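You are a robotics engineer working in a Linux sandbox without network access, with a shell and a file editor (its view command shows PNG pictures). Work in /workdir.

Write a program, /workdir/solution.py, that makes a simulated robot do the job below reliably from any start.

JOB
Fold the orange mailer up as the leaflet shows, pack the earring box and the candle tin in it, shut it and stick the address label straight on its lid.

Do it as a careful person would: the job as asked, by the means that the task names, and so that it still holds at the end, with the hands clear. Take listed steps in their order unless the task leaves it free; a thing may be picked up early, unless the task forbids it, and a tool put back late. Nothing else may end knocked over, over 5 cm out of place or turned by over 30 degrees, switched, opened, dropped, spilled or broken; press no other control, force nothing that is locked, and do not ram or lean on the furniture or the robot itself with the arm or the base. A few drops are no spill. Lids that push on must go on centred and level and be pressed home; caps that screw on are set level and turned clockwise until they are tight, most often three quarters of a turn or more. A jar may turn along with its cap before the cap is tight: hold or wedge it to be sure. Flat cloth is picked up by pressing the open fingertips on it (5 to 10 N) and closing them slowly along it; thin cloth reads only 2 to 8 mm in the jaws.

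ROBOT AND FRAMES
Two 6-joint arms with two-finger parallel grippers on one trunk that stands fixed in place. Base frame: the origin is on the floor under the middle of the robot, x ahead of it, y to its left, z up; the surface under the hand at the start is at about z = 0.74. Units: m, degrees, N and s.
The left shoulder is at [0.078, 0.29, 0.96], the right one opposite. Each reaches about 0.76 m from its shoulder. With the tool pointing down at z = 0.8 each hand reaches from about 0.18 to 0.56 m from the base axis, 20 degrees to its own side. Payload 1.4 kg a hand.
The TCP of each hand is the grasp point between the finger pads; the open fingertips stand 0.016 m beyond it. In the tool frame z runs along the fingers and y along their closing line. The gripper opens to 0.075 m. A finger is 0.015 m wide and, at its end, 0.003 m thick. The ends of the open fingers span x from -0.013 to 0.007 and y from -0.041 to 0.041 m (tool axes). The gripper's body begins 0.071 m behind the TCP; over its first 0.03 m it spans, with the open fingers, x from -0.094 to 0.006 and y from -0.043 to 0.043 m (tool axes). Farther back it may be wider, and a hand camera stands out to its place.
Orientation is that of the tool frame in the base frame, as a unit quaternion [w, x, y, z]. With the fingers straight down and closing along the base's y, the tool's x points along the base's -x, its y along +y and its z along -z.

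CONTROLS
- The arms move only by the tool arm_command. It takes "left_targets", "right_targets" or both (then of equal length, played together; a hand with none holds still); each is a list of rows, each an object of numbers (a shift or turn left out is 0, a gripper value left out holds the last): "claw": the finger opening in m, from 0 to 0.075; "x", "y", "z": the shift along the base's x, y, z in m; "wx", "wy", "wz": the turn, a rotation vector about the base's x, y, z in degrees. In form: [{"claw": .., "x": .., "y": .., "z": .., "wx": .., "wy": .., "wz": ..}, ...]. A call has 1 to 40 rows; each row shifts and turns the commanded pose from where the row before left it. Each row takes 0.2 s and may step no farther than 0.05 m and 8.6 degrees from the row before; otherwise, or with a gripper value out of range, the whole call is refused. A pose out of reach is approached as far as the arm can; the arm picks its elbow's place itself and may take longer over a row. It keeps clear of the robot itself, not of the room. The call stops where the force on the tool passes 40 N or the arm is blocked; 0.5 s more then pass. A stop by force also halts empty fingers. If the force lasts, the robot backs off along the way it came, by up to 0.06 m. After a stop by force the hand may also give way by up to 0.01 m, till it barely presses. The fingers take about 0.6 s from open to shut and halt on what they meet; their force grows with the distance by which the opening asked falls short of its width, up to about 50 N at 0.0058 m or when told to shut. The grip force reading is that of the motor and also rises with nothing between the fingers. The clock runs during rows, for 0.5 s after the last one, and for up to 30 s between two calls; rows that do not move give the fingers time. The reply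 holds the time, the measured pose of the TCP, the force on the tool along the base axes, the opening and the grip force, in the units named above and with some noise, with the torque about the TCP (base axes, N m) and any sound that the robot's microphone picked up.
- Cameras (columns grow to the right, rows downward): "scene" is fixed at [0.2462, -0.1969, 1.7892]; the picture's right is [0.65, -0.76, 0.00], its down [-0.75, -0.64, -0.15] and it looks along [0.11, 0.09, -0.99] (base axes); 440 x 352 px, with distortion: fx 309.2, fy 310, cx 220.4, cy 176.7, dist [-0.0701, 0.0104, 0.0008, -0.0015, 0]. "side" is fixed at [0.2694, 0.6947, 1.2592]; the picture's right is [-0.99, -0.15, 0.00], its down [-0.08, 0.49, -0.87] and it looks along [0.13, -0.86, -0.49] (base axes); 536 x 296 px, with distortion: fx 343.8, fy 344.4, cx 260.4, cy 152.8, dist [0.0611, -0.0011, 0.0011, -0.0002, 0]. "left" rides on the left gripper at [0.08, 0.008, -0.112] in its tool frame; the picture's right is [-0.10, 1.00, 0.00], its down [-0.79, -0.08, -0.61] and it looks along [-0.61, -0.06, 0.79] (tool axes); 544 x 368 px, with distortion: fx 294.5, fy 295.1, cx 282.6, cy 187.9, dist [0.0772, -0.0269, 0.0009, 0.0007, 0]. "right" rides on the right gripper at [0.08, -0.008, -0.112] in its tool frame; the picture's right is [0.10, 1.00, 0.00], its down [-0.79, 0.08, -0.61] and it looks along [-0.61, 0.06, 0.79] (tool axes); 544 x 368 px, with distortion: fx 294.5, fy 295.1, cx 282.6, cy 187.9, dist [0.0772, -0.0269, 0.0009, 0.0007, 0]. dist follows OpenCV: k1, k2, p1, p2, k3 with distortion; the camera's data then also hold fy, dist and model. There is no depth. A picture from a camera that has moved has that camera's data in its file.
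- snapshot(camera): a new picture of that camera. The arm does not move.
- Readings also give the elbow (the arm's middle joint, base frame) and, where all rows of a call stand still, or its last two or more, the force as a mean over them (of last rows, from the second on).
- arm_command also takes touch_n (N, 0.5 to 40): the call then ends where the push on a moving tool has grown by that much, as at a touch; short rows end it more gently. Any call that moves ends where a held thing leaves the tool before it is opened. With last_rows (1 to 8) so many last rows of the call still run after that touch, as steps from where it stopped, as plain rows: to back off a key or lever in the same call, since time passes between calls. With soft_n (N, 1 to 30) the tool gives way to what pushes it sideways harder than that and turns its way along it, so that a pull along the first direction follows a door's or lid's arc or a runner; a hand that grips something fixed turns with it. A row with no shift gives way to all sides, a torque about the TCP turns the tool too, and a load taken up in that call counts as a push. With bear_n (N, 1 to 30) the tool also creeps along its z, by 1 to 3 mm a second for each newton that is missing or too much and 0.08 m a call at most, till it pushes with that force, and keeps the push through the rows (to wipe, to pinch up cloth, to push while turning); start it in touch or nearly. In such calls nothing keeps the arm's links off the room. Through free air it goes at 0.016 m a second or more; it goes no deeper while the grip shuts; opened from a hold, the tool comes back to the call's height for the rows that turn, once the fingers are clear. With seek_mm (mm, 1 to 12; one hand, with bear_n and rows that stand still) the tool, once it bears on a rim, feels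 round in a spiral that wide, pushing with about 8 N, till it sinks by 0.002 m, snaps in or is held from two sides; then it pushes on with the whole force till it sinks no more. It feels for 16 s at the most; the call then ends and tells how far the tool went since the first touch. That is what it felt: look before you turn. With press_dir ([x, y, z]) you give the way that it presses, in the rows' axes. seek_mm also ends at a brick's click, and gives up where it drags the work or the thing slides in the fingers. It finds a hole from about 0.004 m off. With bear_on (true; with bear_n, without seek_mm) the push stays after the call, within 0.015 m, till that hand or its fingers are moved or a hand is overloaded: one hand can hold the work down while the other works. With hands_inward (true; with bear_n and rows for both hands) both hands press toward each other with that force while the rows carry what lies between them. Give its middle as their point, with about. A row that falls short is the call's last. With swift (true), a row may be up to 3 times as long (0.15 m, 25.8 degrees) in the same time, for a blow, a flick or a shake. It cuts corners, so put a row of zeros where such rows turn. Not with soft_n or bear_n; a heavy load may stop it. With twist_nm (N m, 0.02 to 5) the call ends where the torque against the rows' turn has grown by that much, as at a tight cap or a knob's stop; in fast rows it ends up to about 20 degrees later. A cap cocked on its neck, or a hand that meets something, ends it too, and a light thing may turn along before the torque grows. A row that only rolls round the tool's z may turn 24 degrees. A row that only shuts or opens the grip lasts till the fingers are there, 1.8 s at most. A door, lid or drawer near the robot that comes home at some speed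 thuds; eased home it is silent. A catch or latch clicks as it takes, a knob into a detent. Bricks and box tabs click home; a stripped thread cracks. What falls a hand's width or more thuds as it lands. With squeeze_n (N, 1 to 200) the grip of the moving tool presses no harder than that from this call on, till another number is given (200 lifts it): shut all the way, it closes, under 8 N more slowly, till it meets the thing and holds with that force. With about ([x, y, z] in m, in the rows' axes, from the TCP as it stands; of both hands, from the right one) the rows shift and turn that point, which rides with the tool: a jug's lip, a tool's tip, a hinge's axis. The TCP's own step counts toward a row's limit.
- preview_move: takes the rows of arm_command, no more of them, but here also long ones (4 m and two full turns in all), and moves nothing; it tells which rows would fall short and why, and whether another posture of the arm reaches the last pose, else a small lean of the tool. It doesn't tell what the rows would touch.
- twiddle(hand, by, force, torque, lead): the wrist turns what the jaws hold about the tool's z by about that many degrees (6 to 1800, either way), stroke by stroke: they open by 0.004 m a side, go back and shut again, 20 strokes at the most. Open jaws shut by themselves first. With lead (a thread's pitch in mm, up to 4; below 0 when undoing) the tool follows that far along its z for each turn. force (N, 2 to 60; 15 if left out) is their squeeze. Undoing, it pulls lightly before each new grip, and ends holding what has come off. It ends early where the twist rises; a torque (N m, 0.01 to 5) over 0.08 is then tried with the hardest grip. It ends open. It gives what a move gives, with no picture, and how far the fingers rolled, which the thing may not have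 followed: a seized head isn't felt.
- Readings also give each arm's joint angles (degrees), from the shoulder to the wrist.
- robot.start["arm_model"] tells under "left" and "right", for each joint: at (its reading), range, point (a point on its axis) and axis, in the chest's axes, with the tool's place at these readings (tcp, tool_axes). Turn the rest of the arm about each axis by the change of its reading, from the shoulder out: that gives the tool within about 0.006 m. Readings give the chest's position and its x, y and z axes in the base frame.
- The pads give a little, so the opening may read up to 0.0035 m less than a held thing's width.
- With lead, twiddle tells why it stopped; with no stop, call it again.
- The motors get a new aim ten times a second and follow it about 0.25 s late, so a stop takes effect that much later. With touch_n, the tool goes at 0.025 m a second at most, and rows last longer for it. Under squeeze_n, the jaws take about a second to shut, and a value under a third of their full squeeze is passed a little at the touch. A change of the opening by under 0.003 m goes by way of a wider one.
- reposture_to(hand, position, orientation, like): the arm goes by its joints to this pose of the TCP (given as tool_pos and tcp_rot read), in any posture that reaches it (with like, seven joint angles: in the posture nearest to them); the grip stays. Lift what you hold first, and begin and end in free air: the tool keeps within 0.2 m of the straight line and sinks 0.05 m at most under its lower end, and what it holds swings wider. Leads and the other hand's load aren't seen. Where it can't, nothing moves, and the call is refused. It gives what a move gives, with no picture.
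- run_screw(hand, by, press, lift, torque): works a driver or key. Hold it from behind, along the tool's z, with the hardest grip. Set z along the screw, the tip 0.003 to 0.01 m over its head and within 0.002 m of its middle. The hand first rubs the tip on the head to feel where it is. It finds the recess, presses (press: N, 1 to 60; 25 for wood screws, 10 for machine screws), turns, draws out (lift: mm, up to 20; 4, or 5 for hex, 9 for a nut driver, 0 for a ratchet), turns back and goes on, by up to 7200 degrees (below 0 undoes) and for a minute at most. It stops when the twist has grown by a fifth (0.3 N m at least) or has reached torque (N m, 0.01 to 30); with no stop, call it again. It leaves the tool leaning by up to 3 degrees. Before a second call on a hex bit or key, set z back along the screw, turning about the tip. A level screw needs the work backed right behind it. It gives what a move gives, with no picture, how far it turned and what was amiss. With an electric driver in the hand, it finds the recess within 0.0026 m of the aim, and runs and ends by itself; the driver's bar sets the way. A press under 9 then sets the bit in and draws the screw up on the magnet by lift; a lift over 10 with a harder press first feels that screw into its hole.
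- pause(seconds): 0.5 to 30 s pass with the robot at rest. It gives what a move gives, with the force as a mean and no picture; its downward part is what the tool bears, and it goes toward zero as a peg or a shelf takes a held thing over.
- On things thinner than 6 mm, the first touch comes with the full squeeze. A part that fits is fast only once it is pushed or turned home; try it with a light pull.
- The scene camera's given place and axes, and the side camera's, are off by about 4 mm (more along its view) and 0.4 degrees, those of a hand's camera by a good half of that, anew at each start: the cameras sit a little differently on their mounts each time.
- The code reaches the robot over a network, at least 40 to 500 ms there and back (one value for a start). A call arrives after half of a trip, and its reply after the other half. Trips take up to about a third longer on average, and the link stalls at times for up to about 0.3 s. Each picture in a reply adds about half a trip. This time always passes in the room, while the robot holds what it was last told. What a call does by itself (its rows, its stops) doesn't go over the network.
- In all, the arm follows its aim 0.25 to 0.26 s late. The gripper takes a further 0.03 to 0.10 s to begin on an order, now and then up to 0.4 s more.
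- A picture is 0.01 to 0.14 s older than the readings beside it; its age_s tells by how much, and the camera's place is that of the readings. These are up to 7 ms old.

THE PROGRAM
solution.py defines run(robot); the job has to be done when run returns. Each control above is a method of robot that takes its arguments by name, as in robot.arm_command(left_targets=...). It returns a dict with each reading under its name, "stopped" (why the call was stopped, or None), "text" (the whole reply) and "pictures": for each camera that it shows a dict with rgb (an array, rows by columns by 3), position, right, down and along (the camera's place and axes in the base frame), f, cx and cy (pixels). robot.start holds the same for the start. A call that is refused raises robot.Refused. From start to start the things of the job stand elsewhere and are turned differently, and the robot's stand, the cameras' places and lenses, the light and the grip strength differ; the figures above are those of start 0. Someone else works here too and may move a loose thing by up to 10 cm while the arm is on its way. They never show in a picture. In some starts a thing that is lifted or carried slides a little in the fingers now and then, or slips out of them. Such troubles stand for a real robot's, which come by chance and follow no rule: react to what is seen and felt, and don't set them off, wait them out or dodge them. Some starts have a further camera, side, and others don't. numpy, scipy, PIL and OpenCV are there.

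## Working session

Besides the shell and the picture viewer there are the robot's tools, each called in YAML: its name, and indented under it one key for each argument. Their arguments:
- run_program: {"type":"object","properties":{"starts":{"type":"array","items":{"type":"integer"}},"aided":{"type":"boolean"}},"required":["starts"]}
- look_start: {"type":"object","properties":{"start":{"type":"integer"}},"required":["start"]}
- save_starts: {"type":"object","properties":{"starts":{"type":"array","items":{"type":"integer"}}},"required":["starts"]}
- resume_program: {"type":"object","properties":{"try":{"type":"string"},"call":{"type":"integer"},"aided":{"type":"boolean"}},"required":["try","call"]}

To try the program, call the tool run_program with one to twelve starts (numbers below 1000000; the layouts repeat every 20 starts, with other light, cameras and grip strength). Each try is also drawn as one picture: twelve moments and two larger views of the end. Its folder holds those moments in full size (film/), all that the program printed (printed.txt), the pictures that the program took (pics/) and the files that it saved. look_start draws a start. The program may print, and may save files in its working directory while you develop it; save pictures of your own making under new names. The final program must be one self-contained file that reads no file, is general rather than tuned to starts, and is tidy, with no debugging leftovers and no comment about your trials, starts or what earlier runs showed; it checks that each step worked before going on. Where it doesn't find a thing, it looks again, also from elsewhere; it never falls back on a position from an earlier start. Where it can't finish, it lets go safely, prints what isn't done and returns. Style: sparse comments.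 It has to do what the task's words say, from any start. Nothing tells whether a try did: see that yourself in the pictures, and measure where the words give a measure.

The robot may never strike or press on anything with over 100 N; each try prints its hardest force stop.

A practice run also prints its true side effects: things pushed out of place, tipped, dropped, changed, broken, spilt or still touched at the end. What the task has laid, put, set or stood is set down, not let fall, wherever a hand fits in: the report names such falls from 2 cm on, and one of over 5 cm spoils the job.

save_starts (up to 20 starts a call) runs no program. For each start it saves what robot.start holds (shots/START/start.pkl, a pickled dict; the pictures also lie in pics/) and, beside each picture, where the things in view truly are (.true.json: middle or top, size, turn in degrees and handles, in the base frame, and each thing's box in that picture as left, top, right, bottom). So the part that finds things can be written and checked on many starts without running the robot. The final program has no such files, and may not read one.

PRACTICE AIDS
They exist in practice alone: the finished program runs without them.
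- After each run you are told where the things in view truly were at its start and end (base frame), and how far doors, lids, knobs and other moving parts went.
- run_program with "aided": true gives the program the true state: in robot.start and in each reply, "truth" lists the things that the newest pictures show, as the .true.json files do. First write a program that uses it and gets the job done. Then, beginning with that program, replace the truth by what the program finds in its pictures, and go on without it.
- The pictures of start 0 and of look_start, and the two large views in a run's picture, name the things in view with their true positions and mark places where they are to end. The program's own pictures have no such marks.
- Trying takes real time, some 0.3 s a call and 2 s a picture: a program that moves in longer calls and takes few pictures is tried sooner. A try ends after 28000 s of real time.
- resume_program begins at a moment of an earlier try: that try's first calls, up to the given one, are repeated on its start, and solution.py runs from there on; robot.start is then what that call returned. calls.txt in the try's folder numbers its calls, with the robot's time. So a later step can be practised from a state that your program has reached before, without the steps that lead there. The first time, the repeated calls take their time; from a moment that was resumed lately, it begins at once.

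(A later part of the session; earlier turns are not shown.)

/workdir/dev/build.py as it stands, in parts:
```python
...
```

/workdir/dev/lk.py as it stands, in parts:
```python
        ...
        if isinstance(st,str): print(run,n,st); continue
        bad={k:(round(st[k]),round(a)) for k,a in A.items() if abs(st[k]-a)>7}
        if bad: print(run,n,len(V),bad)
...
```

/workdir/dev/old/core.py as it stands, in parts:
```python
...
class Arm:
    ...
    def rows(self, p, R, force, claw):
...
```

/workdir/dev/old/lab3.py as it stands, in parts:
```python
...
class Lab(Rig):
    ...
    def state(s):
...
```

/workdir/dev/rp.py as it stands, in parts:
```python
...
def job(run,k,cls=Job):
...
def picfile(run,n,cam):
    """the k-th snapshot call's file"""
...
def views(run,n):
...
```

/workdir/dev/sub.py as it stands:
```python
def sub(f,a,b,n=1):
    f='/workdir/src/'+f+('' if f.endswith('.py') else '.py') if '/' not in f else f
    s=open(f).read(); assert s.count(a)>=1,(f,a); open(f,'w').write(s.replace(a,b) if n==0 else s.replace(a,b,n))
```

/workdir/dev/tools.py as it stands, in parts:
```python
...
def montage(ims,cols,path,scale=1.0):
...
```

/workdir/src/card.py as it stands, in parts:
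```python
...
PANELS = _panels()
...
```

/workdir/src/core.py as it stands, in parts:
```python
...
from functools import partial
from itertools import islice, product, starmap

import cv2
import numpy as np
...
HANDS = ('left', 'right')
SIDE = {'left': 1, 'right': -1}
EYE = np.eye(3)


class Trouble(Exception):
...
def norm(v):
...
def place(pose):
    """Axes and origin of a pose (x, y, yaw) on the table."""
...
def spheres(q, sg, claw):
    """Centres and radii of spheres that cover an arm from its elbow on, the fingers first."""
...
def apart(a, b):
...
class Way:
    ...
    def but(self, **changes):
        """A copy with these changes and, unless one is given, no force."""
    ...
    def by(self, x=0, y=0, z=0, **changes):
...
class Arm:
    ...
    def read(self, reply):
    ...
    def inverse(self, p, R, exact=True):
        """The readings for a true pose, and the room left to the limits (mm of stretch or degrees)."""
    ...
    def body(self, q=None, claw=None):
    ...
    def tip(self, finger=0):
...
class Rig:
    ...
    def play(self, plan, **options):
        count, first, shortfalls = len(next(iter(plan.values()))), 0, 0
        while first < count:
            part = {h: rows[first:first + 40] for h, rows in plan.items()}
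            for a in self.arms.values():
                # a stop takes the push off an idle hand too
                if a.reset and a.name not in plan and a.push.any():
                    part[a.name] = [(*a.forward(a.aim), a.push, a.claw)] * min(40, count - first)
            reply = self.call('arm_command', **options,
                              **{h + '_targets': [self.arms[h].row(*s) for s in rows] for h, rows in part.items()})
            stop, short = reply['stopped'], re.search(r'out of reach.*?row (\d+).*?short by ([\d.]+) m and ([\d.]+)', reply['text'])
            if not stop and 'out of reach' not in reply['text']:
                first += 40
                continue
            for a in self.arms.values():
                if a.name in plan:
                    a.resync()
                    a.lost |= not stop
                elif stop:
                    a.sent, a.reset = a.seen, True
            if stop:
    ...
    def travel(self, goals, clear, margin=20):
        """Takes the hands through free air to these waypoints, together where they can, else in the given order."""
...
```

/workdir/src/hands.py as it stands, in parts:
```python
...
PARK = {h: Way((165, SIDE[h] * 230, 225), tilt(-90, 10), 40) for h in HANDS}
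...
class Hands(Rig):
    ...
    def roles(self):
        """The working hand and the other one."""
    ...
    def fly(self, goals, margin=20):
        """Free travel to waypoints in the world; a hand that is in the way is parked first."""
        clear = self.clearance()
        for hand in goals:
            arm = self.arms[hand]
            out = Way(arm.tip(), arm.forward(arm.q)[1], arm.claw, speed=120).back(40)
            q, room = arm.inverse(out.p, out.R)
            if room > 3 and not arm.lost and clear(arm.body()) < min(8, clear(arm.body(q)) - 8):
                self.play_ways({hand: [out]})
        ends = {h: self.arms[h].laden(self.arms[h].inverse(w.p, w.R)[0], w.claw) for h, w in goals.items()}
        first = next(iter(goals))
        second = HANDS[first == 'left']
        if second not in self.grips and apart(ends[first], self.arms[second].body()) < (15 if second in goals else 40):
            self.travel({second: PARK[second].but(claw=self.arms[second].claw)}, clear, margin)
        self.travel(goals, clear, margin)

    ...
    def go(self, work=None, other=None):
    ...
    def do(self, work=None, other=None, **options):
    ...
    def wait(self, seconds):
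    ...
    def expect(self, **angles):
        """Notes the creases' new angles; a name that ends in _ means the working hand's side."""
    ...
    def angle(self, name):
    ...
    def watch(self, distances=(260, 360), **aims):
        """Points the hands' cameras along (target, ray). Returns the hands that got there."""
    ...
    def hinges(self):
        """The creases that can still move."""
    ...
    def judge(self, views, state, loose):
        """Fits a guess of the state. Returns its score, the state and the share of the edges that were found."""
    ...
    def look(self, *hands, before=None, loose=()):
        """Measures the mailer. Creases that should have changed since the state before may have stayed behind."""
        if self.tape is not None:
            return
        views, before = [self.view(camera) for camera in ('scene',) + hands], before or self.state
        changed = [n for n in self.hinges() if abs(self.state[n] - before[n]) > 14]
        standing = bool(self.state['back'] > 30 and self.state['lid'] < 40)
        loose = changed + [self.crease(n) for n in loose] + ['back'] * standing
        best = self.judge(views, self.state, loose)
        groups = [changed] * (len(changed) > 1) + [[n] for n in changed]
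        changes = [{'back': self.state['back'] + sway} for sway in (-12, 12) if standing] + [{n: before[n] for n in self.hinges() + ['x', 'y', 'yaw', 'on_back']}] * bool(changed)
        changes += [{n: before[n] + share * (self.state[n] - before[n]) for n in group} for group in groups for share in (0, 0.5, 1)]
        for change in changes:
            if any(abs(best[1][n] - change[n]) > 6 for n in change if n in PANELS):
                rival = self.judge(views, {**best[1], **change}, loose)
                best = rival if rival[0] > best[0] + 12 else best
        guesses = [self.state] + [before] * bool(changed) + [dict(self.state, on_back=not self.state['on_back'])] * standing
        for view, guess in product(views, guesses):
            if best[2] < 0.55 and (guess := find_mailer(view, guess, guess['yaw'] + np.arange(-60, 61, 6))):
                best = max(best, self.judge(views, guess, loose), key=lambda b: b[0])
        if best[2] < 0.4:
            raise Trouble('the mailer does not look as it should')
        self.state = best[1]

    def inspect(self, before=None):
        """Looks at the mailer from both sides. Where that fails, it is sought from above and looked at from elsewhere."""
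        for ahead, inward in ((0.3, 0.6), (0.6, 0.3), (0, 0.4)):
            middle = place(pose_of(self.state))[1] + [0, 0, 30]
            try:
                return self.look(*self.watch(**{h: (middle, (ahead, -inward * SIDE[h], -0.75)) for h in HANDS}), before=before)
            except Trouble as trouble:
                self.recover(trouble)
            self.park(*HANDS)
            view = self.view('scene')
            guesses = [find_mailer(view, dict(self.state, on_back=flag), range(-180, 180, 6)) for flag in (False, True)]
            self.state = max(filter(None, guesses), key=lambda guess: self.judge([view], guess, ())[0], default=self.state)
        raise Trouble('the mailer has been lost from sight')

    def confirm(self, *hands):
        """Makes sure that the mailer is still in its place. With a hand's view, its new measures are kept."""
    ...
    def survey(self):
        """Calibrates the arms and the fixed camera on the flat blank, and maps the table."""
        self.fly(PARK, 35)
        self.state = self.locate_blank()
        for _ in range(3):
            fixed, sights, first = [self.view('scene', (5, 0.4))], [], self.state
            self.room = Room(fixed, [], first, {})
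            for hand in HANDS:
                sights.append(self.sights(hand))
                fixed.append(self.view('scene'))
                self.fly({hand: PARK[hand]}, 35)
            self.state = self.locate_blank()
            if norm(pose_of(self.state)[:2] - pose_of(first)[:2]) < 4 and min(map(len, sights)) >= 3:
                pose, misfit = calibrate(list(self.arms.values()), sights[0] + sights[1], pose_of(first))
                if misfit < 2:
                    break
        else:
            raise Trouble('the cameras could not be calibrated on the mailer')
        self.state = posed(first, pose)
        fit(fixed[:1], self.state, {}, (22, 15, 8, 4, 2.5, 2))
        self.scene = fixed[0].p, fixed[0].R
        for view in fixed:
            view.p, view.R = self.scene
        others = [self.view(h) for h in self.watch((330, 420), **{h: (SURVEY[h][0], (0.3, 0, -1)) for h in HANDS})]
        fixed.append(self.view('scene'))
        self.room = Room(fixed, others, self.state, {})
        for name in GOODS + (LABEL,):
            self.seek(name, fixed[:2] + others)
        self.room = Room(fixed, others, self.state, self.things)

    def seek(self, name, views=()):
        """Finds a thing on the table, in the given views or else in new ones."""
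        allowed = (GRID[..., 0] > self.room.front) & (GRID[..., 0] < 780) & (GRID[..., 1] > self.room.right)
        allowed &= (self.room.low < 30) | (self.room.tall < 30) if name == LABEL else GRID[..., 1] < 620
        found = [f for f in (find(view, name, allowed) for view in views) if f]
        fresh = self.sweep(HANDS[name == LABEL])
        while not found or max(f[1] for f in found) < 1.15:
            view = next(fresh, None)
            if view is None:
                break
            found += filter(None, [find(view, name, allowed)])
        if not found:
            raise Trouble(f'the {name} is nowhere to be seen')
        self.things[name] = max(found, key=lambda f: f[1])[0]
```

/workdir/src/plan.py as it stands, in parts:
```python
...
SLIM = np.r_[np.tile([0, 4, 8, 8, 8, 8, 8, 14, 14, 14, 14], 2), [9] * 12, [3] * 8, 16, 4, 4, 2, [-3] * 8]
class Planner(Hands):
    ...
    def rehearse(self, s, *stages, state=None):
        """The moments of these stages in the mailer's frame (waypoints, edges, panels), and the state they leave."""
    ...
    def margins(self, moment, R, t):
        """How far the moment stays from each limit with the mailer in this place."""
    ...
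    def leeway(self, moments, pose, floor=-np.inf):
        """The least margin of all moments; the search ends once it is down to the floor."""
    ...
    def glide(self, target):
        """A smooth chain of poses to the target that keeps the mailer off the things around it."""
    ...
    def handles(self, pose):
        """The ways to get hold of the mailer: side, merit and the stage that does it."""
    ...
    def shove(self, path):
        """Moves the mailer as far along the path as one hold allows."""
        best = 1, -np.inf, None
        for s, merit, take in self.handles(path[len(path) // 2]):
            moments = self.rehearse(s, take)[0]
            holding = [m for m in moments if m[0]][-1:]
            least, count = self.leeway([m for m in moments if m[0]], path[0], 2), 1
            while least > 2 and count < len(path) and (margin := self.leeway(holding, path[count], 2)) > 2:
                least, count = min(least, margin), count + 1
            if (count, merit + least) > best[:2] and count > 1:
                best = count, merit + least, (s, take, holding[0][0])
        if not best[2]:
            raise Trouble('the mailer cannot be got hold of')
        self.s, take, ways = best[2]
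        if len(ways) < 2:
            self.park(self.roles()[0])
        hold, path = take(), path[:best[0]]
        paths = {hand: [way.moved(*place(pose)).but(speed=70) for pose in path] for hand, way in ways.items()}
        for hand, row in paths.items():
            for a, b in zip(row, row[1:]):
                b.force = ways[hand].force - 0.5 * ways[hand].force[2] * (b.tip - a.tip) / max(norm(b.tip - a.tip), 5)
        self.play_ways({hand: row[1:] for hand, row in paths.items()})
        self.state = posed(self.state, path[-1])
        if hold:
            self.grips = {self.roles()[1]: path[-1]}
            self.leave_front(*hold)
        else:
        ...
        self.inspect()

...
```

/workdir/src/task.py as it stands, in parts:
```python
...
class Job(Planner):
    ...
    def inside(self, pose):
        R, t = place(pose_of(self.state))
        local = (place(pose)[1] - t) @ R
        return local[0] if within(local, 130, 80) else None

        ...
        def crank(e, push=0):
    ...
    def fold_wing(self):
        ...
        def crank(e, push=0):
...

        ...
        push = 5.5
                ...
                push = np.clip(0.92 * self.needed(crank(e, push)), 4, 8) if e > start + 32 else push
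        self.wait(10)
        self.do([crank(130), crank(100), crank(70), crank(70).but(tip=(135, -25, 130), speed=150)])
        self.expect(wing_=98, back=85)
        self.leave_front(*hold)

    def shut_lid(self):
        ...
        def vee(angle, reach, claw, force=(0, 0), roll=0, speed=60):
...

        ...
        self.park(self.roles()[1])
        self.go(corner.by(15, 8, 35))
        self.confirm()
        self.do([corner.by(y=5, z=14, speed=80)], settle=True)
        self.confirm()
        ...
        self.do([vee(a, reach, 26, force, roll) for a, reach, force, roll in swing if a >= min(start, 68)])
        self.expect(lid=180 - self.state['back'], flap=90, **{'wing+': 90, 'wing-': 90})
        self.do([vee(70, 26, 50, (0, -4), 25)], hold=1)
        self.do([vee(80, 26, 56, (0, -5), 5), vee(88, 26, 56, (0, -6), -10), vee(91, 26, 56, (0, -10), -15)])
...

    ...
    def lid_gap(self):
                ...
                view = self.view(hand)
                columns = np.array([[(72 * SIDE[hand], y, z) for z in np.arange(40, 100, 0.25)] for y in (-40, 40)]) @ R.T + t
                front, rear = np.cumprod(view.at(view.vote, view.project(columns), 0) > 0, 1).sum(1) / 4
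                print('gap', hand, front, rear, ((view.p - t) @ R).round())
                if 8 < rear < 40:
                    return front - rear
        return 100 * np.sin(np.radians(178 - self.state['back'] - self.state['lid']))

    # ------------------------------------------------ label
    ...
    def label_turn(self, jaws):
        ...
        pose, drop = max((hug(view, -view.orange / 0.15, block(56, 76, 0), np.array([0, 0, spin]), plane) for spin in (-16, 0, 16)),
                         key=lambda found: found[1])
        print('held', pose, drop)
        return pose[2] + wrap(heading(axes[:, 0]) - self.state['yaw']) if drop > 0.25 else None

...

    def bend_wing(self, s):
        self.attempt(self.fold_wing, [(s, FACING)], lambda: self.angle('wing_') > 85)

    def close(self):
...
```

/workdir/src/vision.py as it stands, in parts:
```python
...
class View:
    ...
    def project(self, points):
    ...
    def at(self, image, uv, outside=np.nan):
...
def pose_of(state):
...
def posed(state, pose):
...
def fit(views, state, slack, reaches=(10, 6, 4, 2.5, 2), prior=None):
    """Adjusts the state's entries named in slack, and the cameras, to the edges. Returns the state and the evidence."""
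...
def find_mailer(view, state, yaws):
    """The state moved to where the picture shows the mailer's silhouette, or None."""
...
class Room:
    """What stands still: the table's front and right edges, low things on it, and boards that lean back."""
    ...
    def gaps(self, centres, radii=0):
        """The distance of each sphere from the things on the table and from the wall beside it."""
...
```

View /workdir/runs/072_start16/film.png

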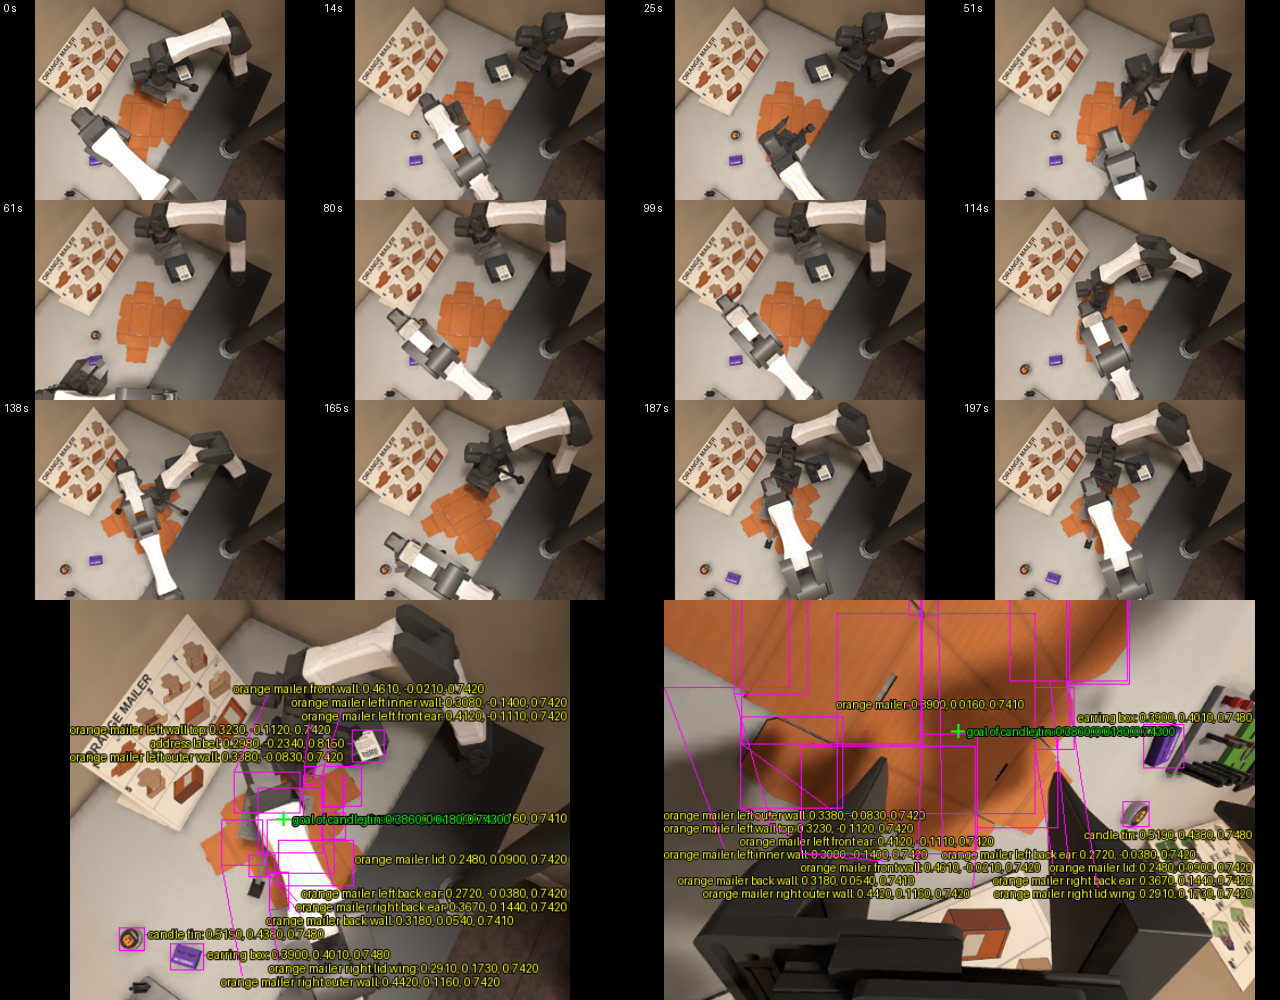

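```bash
cd /workdir; sed -n '50,58p' runs/072_start16/calls.txt | cut -c1-100; grep -h -B6 'not between' runs/072_start{3,15,18}/log.txt | cut -c1-120; cat > /tmp/p.py <<'E'
import sys; sys.path[:0]=['/workdir/dev']
from rp import *
calls=[l.split() for l in open('runs/072_start16/calls.txt') if l[0].isdigit()]
n=[int(c[0]) for c in calls if c[-1]=='snapshot' and 50<int(c[0])<56][0]
f=picfile('072_start16',n,'left'); print(n,f); import shutil; shutil.copy(f,'/tmp/a.png')
E
python /tmp/p.py
```

```text
50 67.9 s arm_command
51 68.9 s pause
52 69.0 s snapshot
53 70.3 s arm_command
54 71.7 s arm_command
55 73.1 s arm_command
56 74.5 s arm_command
57 80.5 s arm_command
58 81.9 s arm_command
  room 267.0 -528.0
== 1 raising the back wall call 49 t 61 cpu 6
  JUMP 53 candle tin (77 42)
    55 l(191 206 30) e(-0 2 -3) F(-1 1 -0) o71.9 | (-3 4 1) 
    56 l(193 196 4) e(-0 4 -1) F(-0 2 3) o71.8 | (-3 4 1) 
    57 l(193 196 4) e(1 -1 -1) F(0 0 -0) o0.0 | (-3 4 1) 
  TROUBLE 57 the candle tin is not between the fingers
--
  LOOK 366 l r (400 20 290)  F90 B86 L8 o+90 t+90 i+90 f+94 b+86 o-90 t-90 i-90 f-93 b-82 | true (0 2 -0) L6 f+89 o+90 t
  AT 366 (400 20 290) s -1 leeway 30
  JUMP 370 earring box (39 -38)
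    372 l(-341 186 29) e(1 1 0) F(0 1 0) o65.2 | (0 2 -0) 
    373 l(-332 193 4) e(1 0 1) F(-1 -2 1) o65.2 | (0 2 -0) 
    374 l(-332 193 4) e(0 3 1) F(-1 -1 0) o0.0 | (0 2 -0) 
  TROUBLE 374 the earring box is not between the fingers
--
  room 312.0 -531.0
== 1 raising the back wall call 50 t 82 cpu 5
  JUMP 54 earring box (-56 28)
    55 l(-22 -161 32) e(-0 0 -1) F(-1 -1 2) o75.0 | (-3 -2 -0) 
    56 l(-24 -157 4) e(1 1 -1) F(3 -2 0) o75.0 | (-3 -2 -0) 
    57 l(-24 -157 4) e(-1 3 -1) F(1 -1 -0) o0.1 | (-3 -2 -0) 
  TROUBLE 57 the earring box is not between the fingers
52 /workdir/runs/072_start16/pics/062_left.png
```

```bash
cd /workdir; cat > /tmp/p.py <<'E'
import sys; sys.path[:0]=['/workdir/dev']
from rp import *
j=job('072_start16',1)
path=j.glide(np.array([380,-20,0.]))
print(len(path))
mid=path[len(path)//2]
for s,merit,take in j.handles(mid):
    a,b=take.args
    if tuple(a.tip[:2])==(-85,0) and tuple(b.tip[:2])==(85,0):
        m=[x for x in j.rehearse(s,take)[0] if x[0]][-1]
        for p in path:
            R,t=place(p); print(p,np.array(list(j.margins(m,R,t))))
            Q={h:j.arms[h].inverse(R@w.p+t,R@w.R,False)[0] for h,w in m[0].items()}
            A,B=[spheres(Q[h],SIDE[h],2) for h in Q]; D=norm(A[0][:,None]-B[0])-(A[1]-SLIM)[:,None]-(B[1]-SLIM); print('     ',np.unravel_index(D.argmin(),D.shape),len(SLIM))
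E
python /tmp/p.py; sed -n '82,86p;101,110p' runs/072_start16/calls.txt | tr '\n' ';'
```

```text
16
[366.6  60.8 116.6] [ 95.2  95.2 443.5  97.1 163.8 106.9 106.6 291.1  69.8 164.    9.1  12.4   9.3  11. ]
      (np.int64(45), np.int64(45)) 54
[412.5  55.4 108.8] [ 88.2  88.2 514.  100.9 163.7 107.5 108.5 404.2 117.4 163.4  15.8  19.1  17.1  18.3]
      (np.int64(45), np.int64(45)) 54
[428.4  65.  101.1] [ 87.4  87.3 523.5  98.2 163.4 106.1 107.  458.2 137.5 162.9  21.6  24.3  23.8  24.3]
      (np.int64(45), np.int64(45)) 54
[429.3  59.6  93.3] [ 94.7  94.6 502.4  80.1 163.1 104.8 105.6 482.9 126.4 162.6  27.4  29.7  30.   30.1]
      (np.int64(45), np.int64(45)) 54
[430.2  69.2  85.5] [ 97.9  97.8 481.1  73.2 162.8 104.7 105.5 507.7 115.5 162.4  36.   37.6  38.9  38.5]
      (np.int64(45), np.int64(45)) 54
[431.1  63.9  77.7] [103.4 103.3 460.1  62.3 162.7 101.6 102.3 532.3 104.6 162.2  41.9  38.8  44.   44.5]
      (np.int64(45), np.int64(44)) 54
[417.   58.5  70. ] [111.9 111.7 409.8  52.1 162.5 102.4 103.1 526.2 107.3 162.1  37.8  32.6  45.9  42.2]
      (np.int64(45), np.int64(46)) 54
[417.9  53.1  62.2] [115.1 114.9 390.5  60.3 162.4  97.9  98.6 549.   97.5 162.   34.5  28.6  44.   38.4]
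      (np.int64(45), np.int64(46)) 54
[403.8  47.7  54.4] [120.6 120.4 342.6  80.1 162.4  97.8  98.5 540.4 105.1 162.   33.4  27.3  41.4  36.7]
      (np.int64(45), np.int64(46)) 54
[389.7  42.3  46.6] [124.5 124.3 296.6  74.9 162.4  97.4  98.1 530.  114.7 162.1  35.4  29.2  41.3  38.1]
      (np.int64(45), np.int64(46)) 54
[390.5  21.9  38.9] [127.6 127.4 282.7  59.8 162.5  88.7  89.5 547.4 110.3 162.1  39.1  32.5  43.2  40.6]
      (np.int64(45), np.int64(46)) 54
[376.4   1.5  31.1] [120.7 119.5 241.3  32.8 162.7  84.5  85.2 532.4 126.1 162.2  44.9  38.4  47.   45.4]
      (np.int64(45), np.int64(46)) 54
[377.3  -3.8  23.3] [121.2 120.  232.6  24.1 162.9  76.9  77.6 544.8 124.5 162.3  47.3  39.1  51.4  48.2]
      (np.int64(45), np.int64(53)) 54
[378.2  -9.2  15.5] [122.6 121.4 226.7  18.9 163.1  68.3  69.1 554.2 127.8 162.4  40.7  31.6  51.2  41.7]
      (np.int64(45), np.int64(52)) 54
[379.1 -14.6   7.8] [124.1 123.6 223.8  17.3 163.4  49.4  59.1 560.7 133.2 162.6  35.   25.2  45.5  35.6]
      (np.int64(45), np.int64(51)) 54
[380. -20.   0.] [107.4 107.5 224.   19.3 163.7  24.9  47.  564.  135.3 162.8  21.1  10.7  32.7  22.1]
      (np.int64(45), np.int64(51)) 54
82 115.8 s arm_command;83 123.6 s arm_command;84 124.4 s reposture_to;85 125.2 s reposture_to;86 126.1 s arm_command;101 138.0 s arm_command;102 138.8 s reposture_to;103 140.2 s arm_command;104 143.2 s arm_command;105 144.0 s reposture_to;106 145.3 s arm_command;107 148.3 s arm_command;108 150.9 s arm_command;109 152.9 s arm_command;110 153.0 s snapshot;
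```

```bash
cd /workdir; cat > /tmp/p.py <<'E'
import sys; sys.path[:0]=['/workdir/dev']
from rp import *
f=sorted(glob.glob('runs/072_start3/pics/*.png'),key=lambda x:int(x.split('/')[-1].split('_')[0]))
print(f[-4:])
tools.montage([cv2.imread(x)[...,::-1].copy() for x in f[-2:]],2,'/tmp/a.png')
E
python /tmp/p.py
```

```text
['runs/072_start3/pics/724_left.png', 'runs/072_start3/pics/725_right.png', 'runs/072_start3/pics/728_left.png', 'runs/072_start3/pics/731_right.png']
```

View /tmp/a.png

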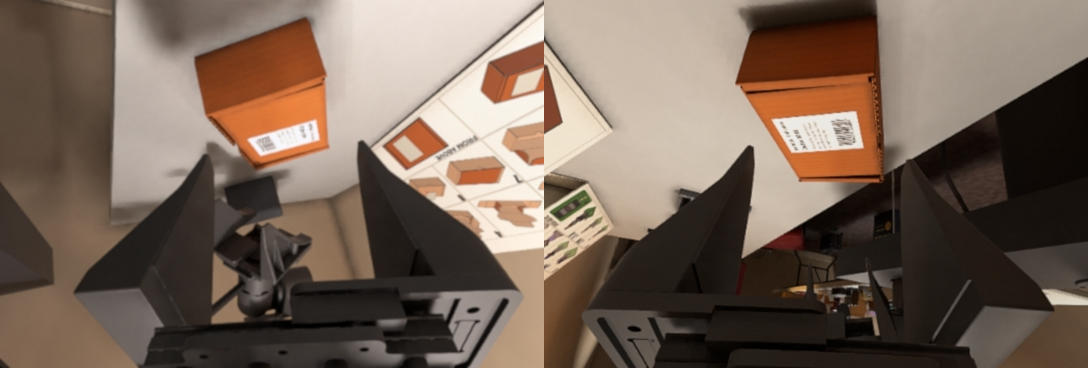

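```bash
cd /workdir; cat > /tmp/e.py <<'E'
import sys; sys.path[:0]=['dev']
from sub import sub
s=open('src/hands.py').read()
a=s.index("        best = self.judge(views, self.state, loose)\n"); b=s.index("        if best[2] < 0.4:")
s=s[:a]+'''        groups = [changed] * (len(changed) > 1) + [[n] for n in changed]
        changes = [{'back': self.state['back'] + sway} for sway in (-12, 12) if standing]
        changes += [{n: before[n] for n in self.hinges() + ['x', 'y', 'yaw', 'on_back']}] * bool(changed)
        changes += [{n: before[n] + share * (self.state[n] - before[n]) for n in group} for group in groups for share in (0, 0.5, 1)]

        def weigh(*guesses):
            best = max((self.judge(views, guess, loose) for guess in guesses), key=first)
            for change in changes:
                if any(abs(best[1][n] - change[n]) > 6 for n in change if n in PANELS):
                    rival = self.judge(views, {**best[1], **change}, loose)
                    best = rival if rival[0] > best[0] + 12 else best
            return best

        best = weigh(self.state)
        guesses = [self.state] + [before] * bool(changed) + [dict(self.state, on_back=not self.state['on_back'])] * standing
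        for view in views:
            if best[2] < 0.55 or norm(pose_of(best[1])[:2] - pose_of(self.state)[:2]) > 25 and view is views[0]:
                found = [find_mailer(view, guess, guess['yaw'] + np.arange(-60, 61, 6)) for guess in guesses]
                best = max(best, weigh(*filter(None, found)), key=first) if any(found) else best
'''+s[b:]
open('src/hands.py','w').write(s)
sub('hands','''            guesses = [find_mailer(view, dict(self.state, on_back=flag), range(-180, 180, 6)) for flag in (False, True)]
''','''            flags = (False, True) if self.state['back'] > 30 else (True,)
            guesses = [find_mailer(view, dict(self.state, on_back=flag), range(-180, 180, 6)) for flag in flags]
''')
sub('core','''from itertools import islice, product, starmap
''','''from itertools import islice, product, starmap
from operator import itemgetter
''')
sub('core','''EYE = np.eye(3)
''','''EYE = np.eye(3)
first, second = itemgetter(0), itemgetter(1)
''')
sub('core','''        count, first, shortfalls = len(next(iter(plan.values()))), 0, 0
        while first < count:
            part = {h: rows[first:first + 40] for h, rows in plan.items()}''','''        count, done, shortfalls = len(next(iter(plan.values()))), 0, 0
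        while done < count:
            part = {h: rows[done:done + 40] for h, rows in plan.items()}''')
sub('core','min(40, count - first)','min(40, count - done)')
sub('core','first += ','done += ',0)
sub('hands','''        first = next(iter(goals))
        second = HANDS[first == 'left']
        if second not in self.grips and apart(ends[first], self.arms[second].body()) < (15 if second in goals else 40):
            self.travel({second: PARK[second].but(claw=self.arms[second].claw)}, clear, margin)''','''        leader = next(iter(goals))
        other = HANDS[leader == 'left']
        if other not in self.grips and apart(ends[leader], self.arms[other].body()) < (15 if other in goals else 40):
            self.travel({other: PARK[other].but(claw=self.arms[other].claw)}, clear, margin)''')
sub('hands','''fixed, sights, first = [''','''fixed, sights, seen = [''')
sub('hands','''Room(fixed, [], first, {})''','''Room(fixed, [], seen, {})''')
sub('hands','''pose_of(first)''','''pose_of(seen)''',0)
sub('hands','''posed(first, pose)''','''posed(seen, pose)''')
sub('hands','''max(found, key=lambda f: f[1])[0]''','''max(found, key=second)[0]''')
sub('task',''',
                         key=lambda found: found[1])''',''', key=second)''',0)
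sub('plan','''(margin := self.leeway(holding, path[count], 2)) > 2:''','''(margin := self.leeway(holding, path[count], 2)) > floor:''')
sub('plan','''            while least > 2 and count''','''            floor = min(least - 1, 16) if len(holding[0][0]) > 1 else 2
            while least > 2 and count''')
sub('task','''        self.go(corner.by(15, 8, 35))
        self.confirm()
        self.do([corner.by(y=5, z=14, speed=80)], settle=True)''','''        self.go(corner.by(25, 25, 62))
        self.confirm()
        self.do([corner.by(y=6, z=32, speed=100), corner.by(y=5, z=14, speed=80)], settle=True)''')
sub('task','''        self.expect(lid=180 - self.state['back'], flap=90, **{'wing+': 90, 'wing-': 90})
''','''        if self.tape is None and self.arms[self.roles()[0]].tip(-self.s)[2] > vee(68, 26, 26).tip[2] + 3:
            raise Trouble('the lid has not come down')
        self.expect(lid=180 - self.state['back'], flap=90, **{'wing+': 90, 'wing-': 90})
''')
sub('task','''        self.wait(10)
        self.do([crank(130), crank(100)''','''        if self.s > 0:
            # this wing has to lean in far enough to prop the tuck flap while the lid is shut
            self.do([crank(166, push + 1), crank(172, push + 2)])
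        self.wait(15)
        self.do([crank(130), crank(100)''')
sub('task','''lambda: self.angle('wing_') > 85)''','''lambda: self.angle('wing_') > next(bars))''')
sub('task','''    def bend_wing(self, s):
''','''    def bend_wing(self, s):
        bars = iter([99.5, 98] * (s > 0) + [85] * 9)
''')
sub('task','''                columns = np.array([[(72 * SIDE[hand], y, z) for z in np.arange(40, 100, 0.25)] for y in (-40, 40)]) @ R.T + t
                front, rear = np.cumprod(view.at(view.vote, view.project(columns), 0) > 0, 1).sum(1) / 4
                print('gap', hand, front, rear, ((view.p - t) @ R).round())
                if 8 < rear < 40:
                    return front - rear
        return 100 * np.sin(np.radians(178 - self.state['back'] - self.state['lid']))
''','''                shut = dict(self.state, lid=181 - self.state['back'])
                axes, origin = place(pose_of(fit([view], shut, dict(x=8, y=8, yaw=4, front=3), (14, 9, 5, 3, 2))[0]))
                columns = np.array([[(72 * SIDE[hand], y, z) for z in np.arange(56, 100, 0.25)] for y in (-40, 40)])
                front, rear = np.cumprod(view.at(view.vote, view.project(columns @ axes.T + origin), 0) > 0, 1).sum(1) / 4
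                print('gap', hand, front, rear, ((view.p - t) @ R).round())
                if 3 < rear < 20:
                    gaps.append(front - rear)
                if gaps and gaps[-1] < 2:
                    break
        return min(gaps, default=100 * np.sin(np.radians(178 - self.state['back'] - self.state['lid'])))
''')
sub('task','''        R, t = place(pose_of(self.state))
        for hand in HANDS:
            if self.watch((300, 400)''','''        (R, t), gaps = place(pose_of(self.state)), []
        for hand in HANDS:
            if self.watch((300, 400)''')
E
python /tmp/e.py; grep -n 'first\b\|second\b' src/*.py | grep -v '"""' | cut -c1-150; python dev/lk.py 072_start19 072_start14 072_start15 2>&1 | tail -20;  (OMP_NUM_THREADS=1 python dev/mock.py 0 1 2 3 4 5 6 7 8 9 > /tmp/m1 & OMP_NUM_THREADS=1 python dev/mock.py 10 11 12 13 14 15 16 17 18 19 > /tmp/m2; wait); cat /tmp/m1 /tmp/m2 | cut -c1-110
```

```text
src/core.py:21:first, second = itemgetter(0), itemgetter(1)
src/hands.py:212:            best = max((self.judge(views, guess, loose) for guess in guesses), key=first)
src/hands.py:224:                best = max(best, weigh(*filter(None, found)), key=first) if any(found) else best
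src/hands.py:326:        self.things[name] = max(found, key=second)[0]
src/task.py:434:        pose, drop = max((hug(view, -view.orange / 0.15, block(56, 76, 0), np.array([0, 0, spin]), plane) for spin in (-16, 0, 16)), k
src/task.py:484:        pose, drop = max((hug(view, -view.orange / 0.15, block(56, 76, 60), expected) for view in map(self.view, HANDS)), key=second)
src/vision.py:446:        first = places[bare.argmax(0)[bare.any(0)]]
src/vision.py:447:        first = np.r_[first[first < latest], latest]
src/vision.py:448:        return np.median(first[np.abs(first - max(first, key=lambda v: (np.abs(first - v) < 7).sum())) < 7])
072_start15 354 1 {'back ear-': (82, 89)}
072_start15 430 1 {'back ear-': (82, 89)}
072_start15 442 3 {'back ear-': (82, 89)}
072_start15 444 1 {'back ear-': (82, 89)}
072_start15 451 2 {'back ear-': (82, 89)}
072_start15 473 3 {'back ear-': (82, 89)}
072_start15 475 1 {'back ear-': (82, 89)}
072_start15 483 2 {'back ear-': (82, 89)}
072_start15 552 3 {'back ear-': (82, 89)}
072_start15 555 1 {'back ear-': (82, 89)}
072_start15 572 3 {'back ear-': (82, 89)}
072_start15 575 1 {'back ear-': (82, 89)}
072_start15 579 1 {'flap': (69, 87), 'back ear-': (82, 89)}
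072_start15 590 3 {'wing+': (90, 100), 'wing-': (90, 99)}
072_start15 593 1 {'back ear-': (82, 89), 'wing-': (90, 99)}
072_start15 608 3 {'back ear-': (82, 90), 'wing-': (90, 99)}
072_start15 638 1 {'wing+': (90, 99), 'back ear-': (82, 90), 'wing-': (90, 99)}
072_start15 642 1 {'wing+': (90, 99), 'back ear-': (82, 90), 'wing-': (90, 99)}
072_start15 654 3 {'back ear-': (82, 90), 'wing-': (90, 99)}
072_start15 65 looks cpu 20
0 front 207 pps30 30 30 s24 24 s30 25 30 30 30 p30 p22 30 30 30 17 s19 19 30  | t 894 calls 357 pics 111 cpu 1
1 front 324 pss30 30 30 s23 s25 s13 s30 30 30 30 p30 ps29 s23 22 22 s30 s16 16 17  | t 994 calls 409 pics 135 
2 front 264 s25 28 28 s24 s25 22 19 30 30 p30 p30 ps30 30 30 30 s30 s18 18 29  | t 909 calls 369 pics 118 cpu 
3 front 168 ps30 30 30 s24 24 26 26 30 30 30 p30 p21 29 29 29 25 s18 18 30  | t 857 calls 338 pics 106 cpu 12 
4 front 327 ppss30 30 30 s24 24 28 26 30 30 30 p30 p21 29 29 29 25 s19 19 29  | t 885 calls 356 pics 112 cpu 1
5 front 171 ps30 30 30 s24 s25 s28 s30 30 30 30 p30 ps30 30 30 30 s30 14 14 25  | t 912 calls 372 pics 122 cpu
6 front 207 pps30 30 30 s25 s24 s22 23 30 30 27 p27 ps30 30 30 30 s30 s19 19 29  | t 932 calls 386 pics 123 cp
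7 front 219 pps30 30 30 s24 24 15 26 30 30 30 p30 p21 29 29 29 25 s19 19 30  | t 879 calls 350 pics 107 cpu 13
8 front 261 pps30 30 30 s24 24 28 26 30 30 30 p30 p21 29 29 29 25 s18 18 29  | t 877 calls 350 pics 107 cpu 12
9 front 363 ps30 30 30 s25 25 s30 30 30 30 28 pp28 p25 25 25 25 s30 17 17 27  | t 890 calls 355 pics 111 cpu 1
10 front 258 pps30 30 30 ss25 p26 s14 19 28 30 24 p24 ps30 30 30 30 s27 s19 19 25  | t 961 calls 395 pics 124 
11 front 180 ps24 25 25 sps25 22 s10 29 22 30 23 p23 ps30 s28 28 28 s24 20 20 22  | t 949 calls 384 pics 123 c
12 front 216 ps30 30 30 s24 24 28 26 30 30 p30 p30 p21 29 29 29 25 s16 16 17  | t 872 calls 350 pics 107 cpu 1
13 front 273 ps30 30 30 s24 25 s25 s30 30 30 30 p30 p15 30 30 30 30 14 14 27  | t 860 calls 345 pics 110 cpu 1
14 front 258 s30 30 30 s24 23 18 21 30 30 30 p30 p18 s29 29 29 25 s18 18 29  | t 858 calls 339 pics 109 cpu 13
15 front 210 s30 30 30 s25 s25 s17 s30 30 30 p30 p30 ps30 30 30 30 s30 11 17 25  | t 943 calls 379 pics 122 cp
16 front 168 ss20 25 20 s19 s24 s11 s30 30 30 30 p30 ps30 30 30 30 s30 s18 18 20  | t 953 calls 384 pics 130 c
17 front 258 pps30 30 30 s25 24 s28 26 30 30 29 p29 p16 30 30 30 s30 s19 19 30  | t 901 calls 368 pics 115 cpu
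18 front 321 ps30 30 30 s24 24 28 26 30 30 30 p30 p21 29 29 29 25 s18 18 29  | t 865 calls 341 pics 106 cpu 11
19 front 210 ppss30 30 30 ps11 s27 s-1 s30 30 30 30 p30 ps28 24 30 30 s29 s20 20 28  | t 1010 calls 417 pics 1
```

```bash
cd /workdir; python - <<'E'
import sys; sys.path[:0]=['dev']
from sub import sub
sub('task',"self.expect(wing_=98, back=85)","self.expect(wing_=101 + 2 * self.s, back=85)")
sub('vision','''        first = places[bare.argmax(0)[bare.any(0)]]
        first = np.r_[first[first < latest], latest]
        return np.median(first[np.abs(first - max(first, key=lambda v: (np.abs(first - v) < 7).sum())) < 7])''','''        starts = places[bare.argmax(0)[bare.any(0)]]
        starts = np.r_[starts[starts < latest], latest]
        return np.median(starts[np.abs(starts - max(starts, key=lambda v: (np.abs(starts - v) < 7).sum())) < 7])''')
sub('/workdir/dev/lk.py',"if abs(st[k]-a)>7}","if abs(st[k]-a)>(12 if 'ear' in k or 'wing' in k else 7)}")
E
python dev/lk.py 072_start19 072_start14 2>&1 | tail -20 | cut -c1-150; grep '^== 1[23]' runs/072_start{14,19}/log.txt; python dev/build.py 19 "('072',13)"
```

```text
072_start19 124 1 {'back': (73, 81)}
072_start19 196 1 {'front ear+': (41, 94)}
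072_start19 201 2 {'front ear+': (41, 94)}
072_start19 550 1 {'flap': (69, 94)}
072_start19 566 3 {'lid': (86, 18)}
072_start19 571 3 {'lid': (86, 18)}
072_start19 576 3 {'lid': (86, 18)}
072_start19 581 3 {'lid': (86, 18)}
072_start19 63 looks cpu 23
072_start14 174 2 {'front': (81, 90)}
072_start14 212 2 {'front': (81, 91)}
072_start14 251 2 {'front': (81, 90)}
072_start14 513 1 {'flap': (70, 93)}
072_start14 530 3 {'lid': (95, 7), 'flap': (88, 80)}
072_start14 535 3 {'lid': (96, 7), 'flap': (89, 80)}
072_start14 540 3 {'lid': (96, 7), 'flap': (90, 80)}
072_start14 545 3 {'lid': (96, 7), 'flap': (90, 80)}
072_start14 62 looks cpu 23
runs/072_start14/log.txt:== 12 the tuck flap call 346 t 585 cpu 29
runs/072_start14/log.txt:== 13 the right lid wing call 390 t 665 cpu 33
runs/072_start19/log.txt:== 12 the tuck flap call 433 t 776 cpu 39
runs/072_start19/log.txt:== 13 the right lid wing call 464 t 838 cpu 41
2290 lines
```

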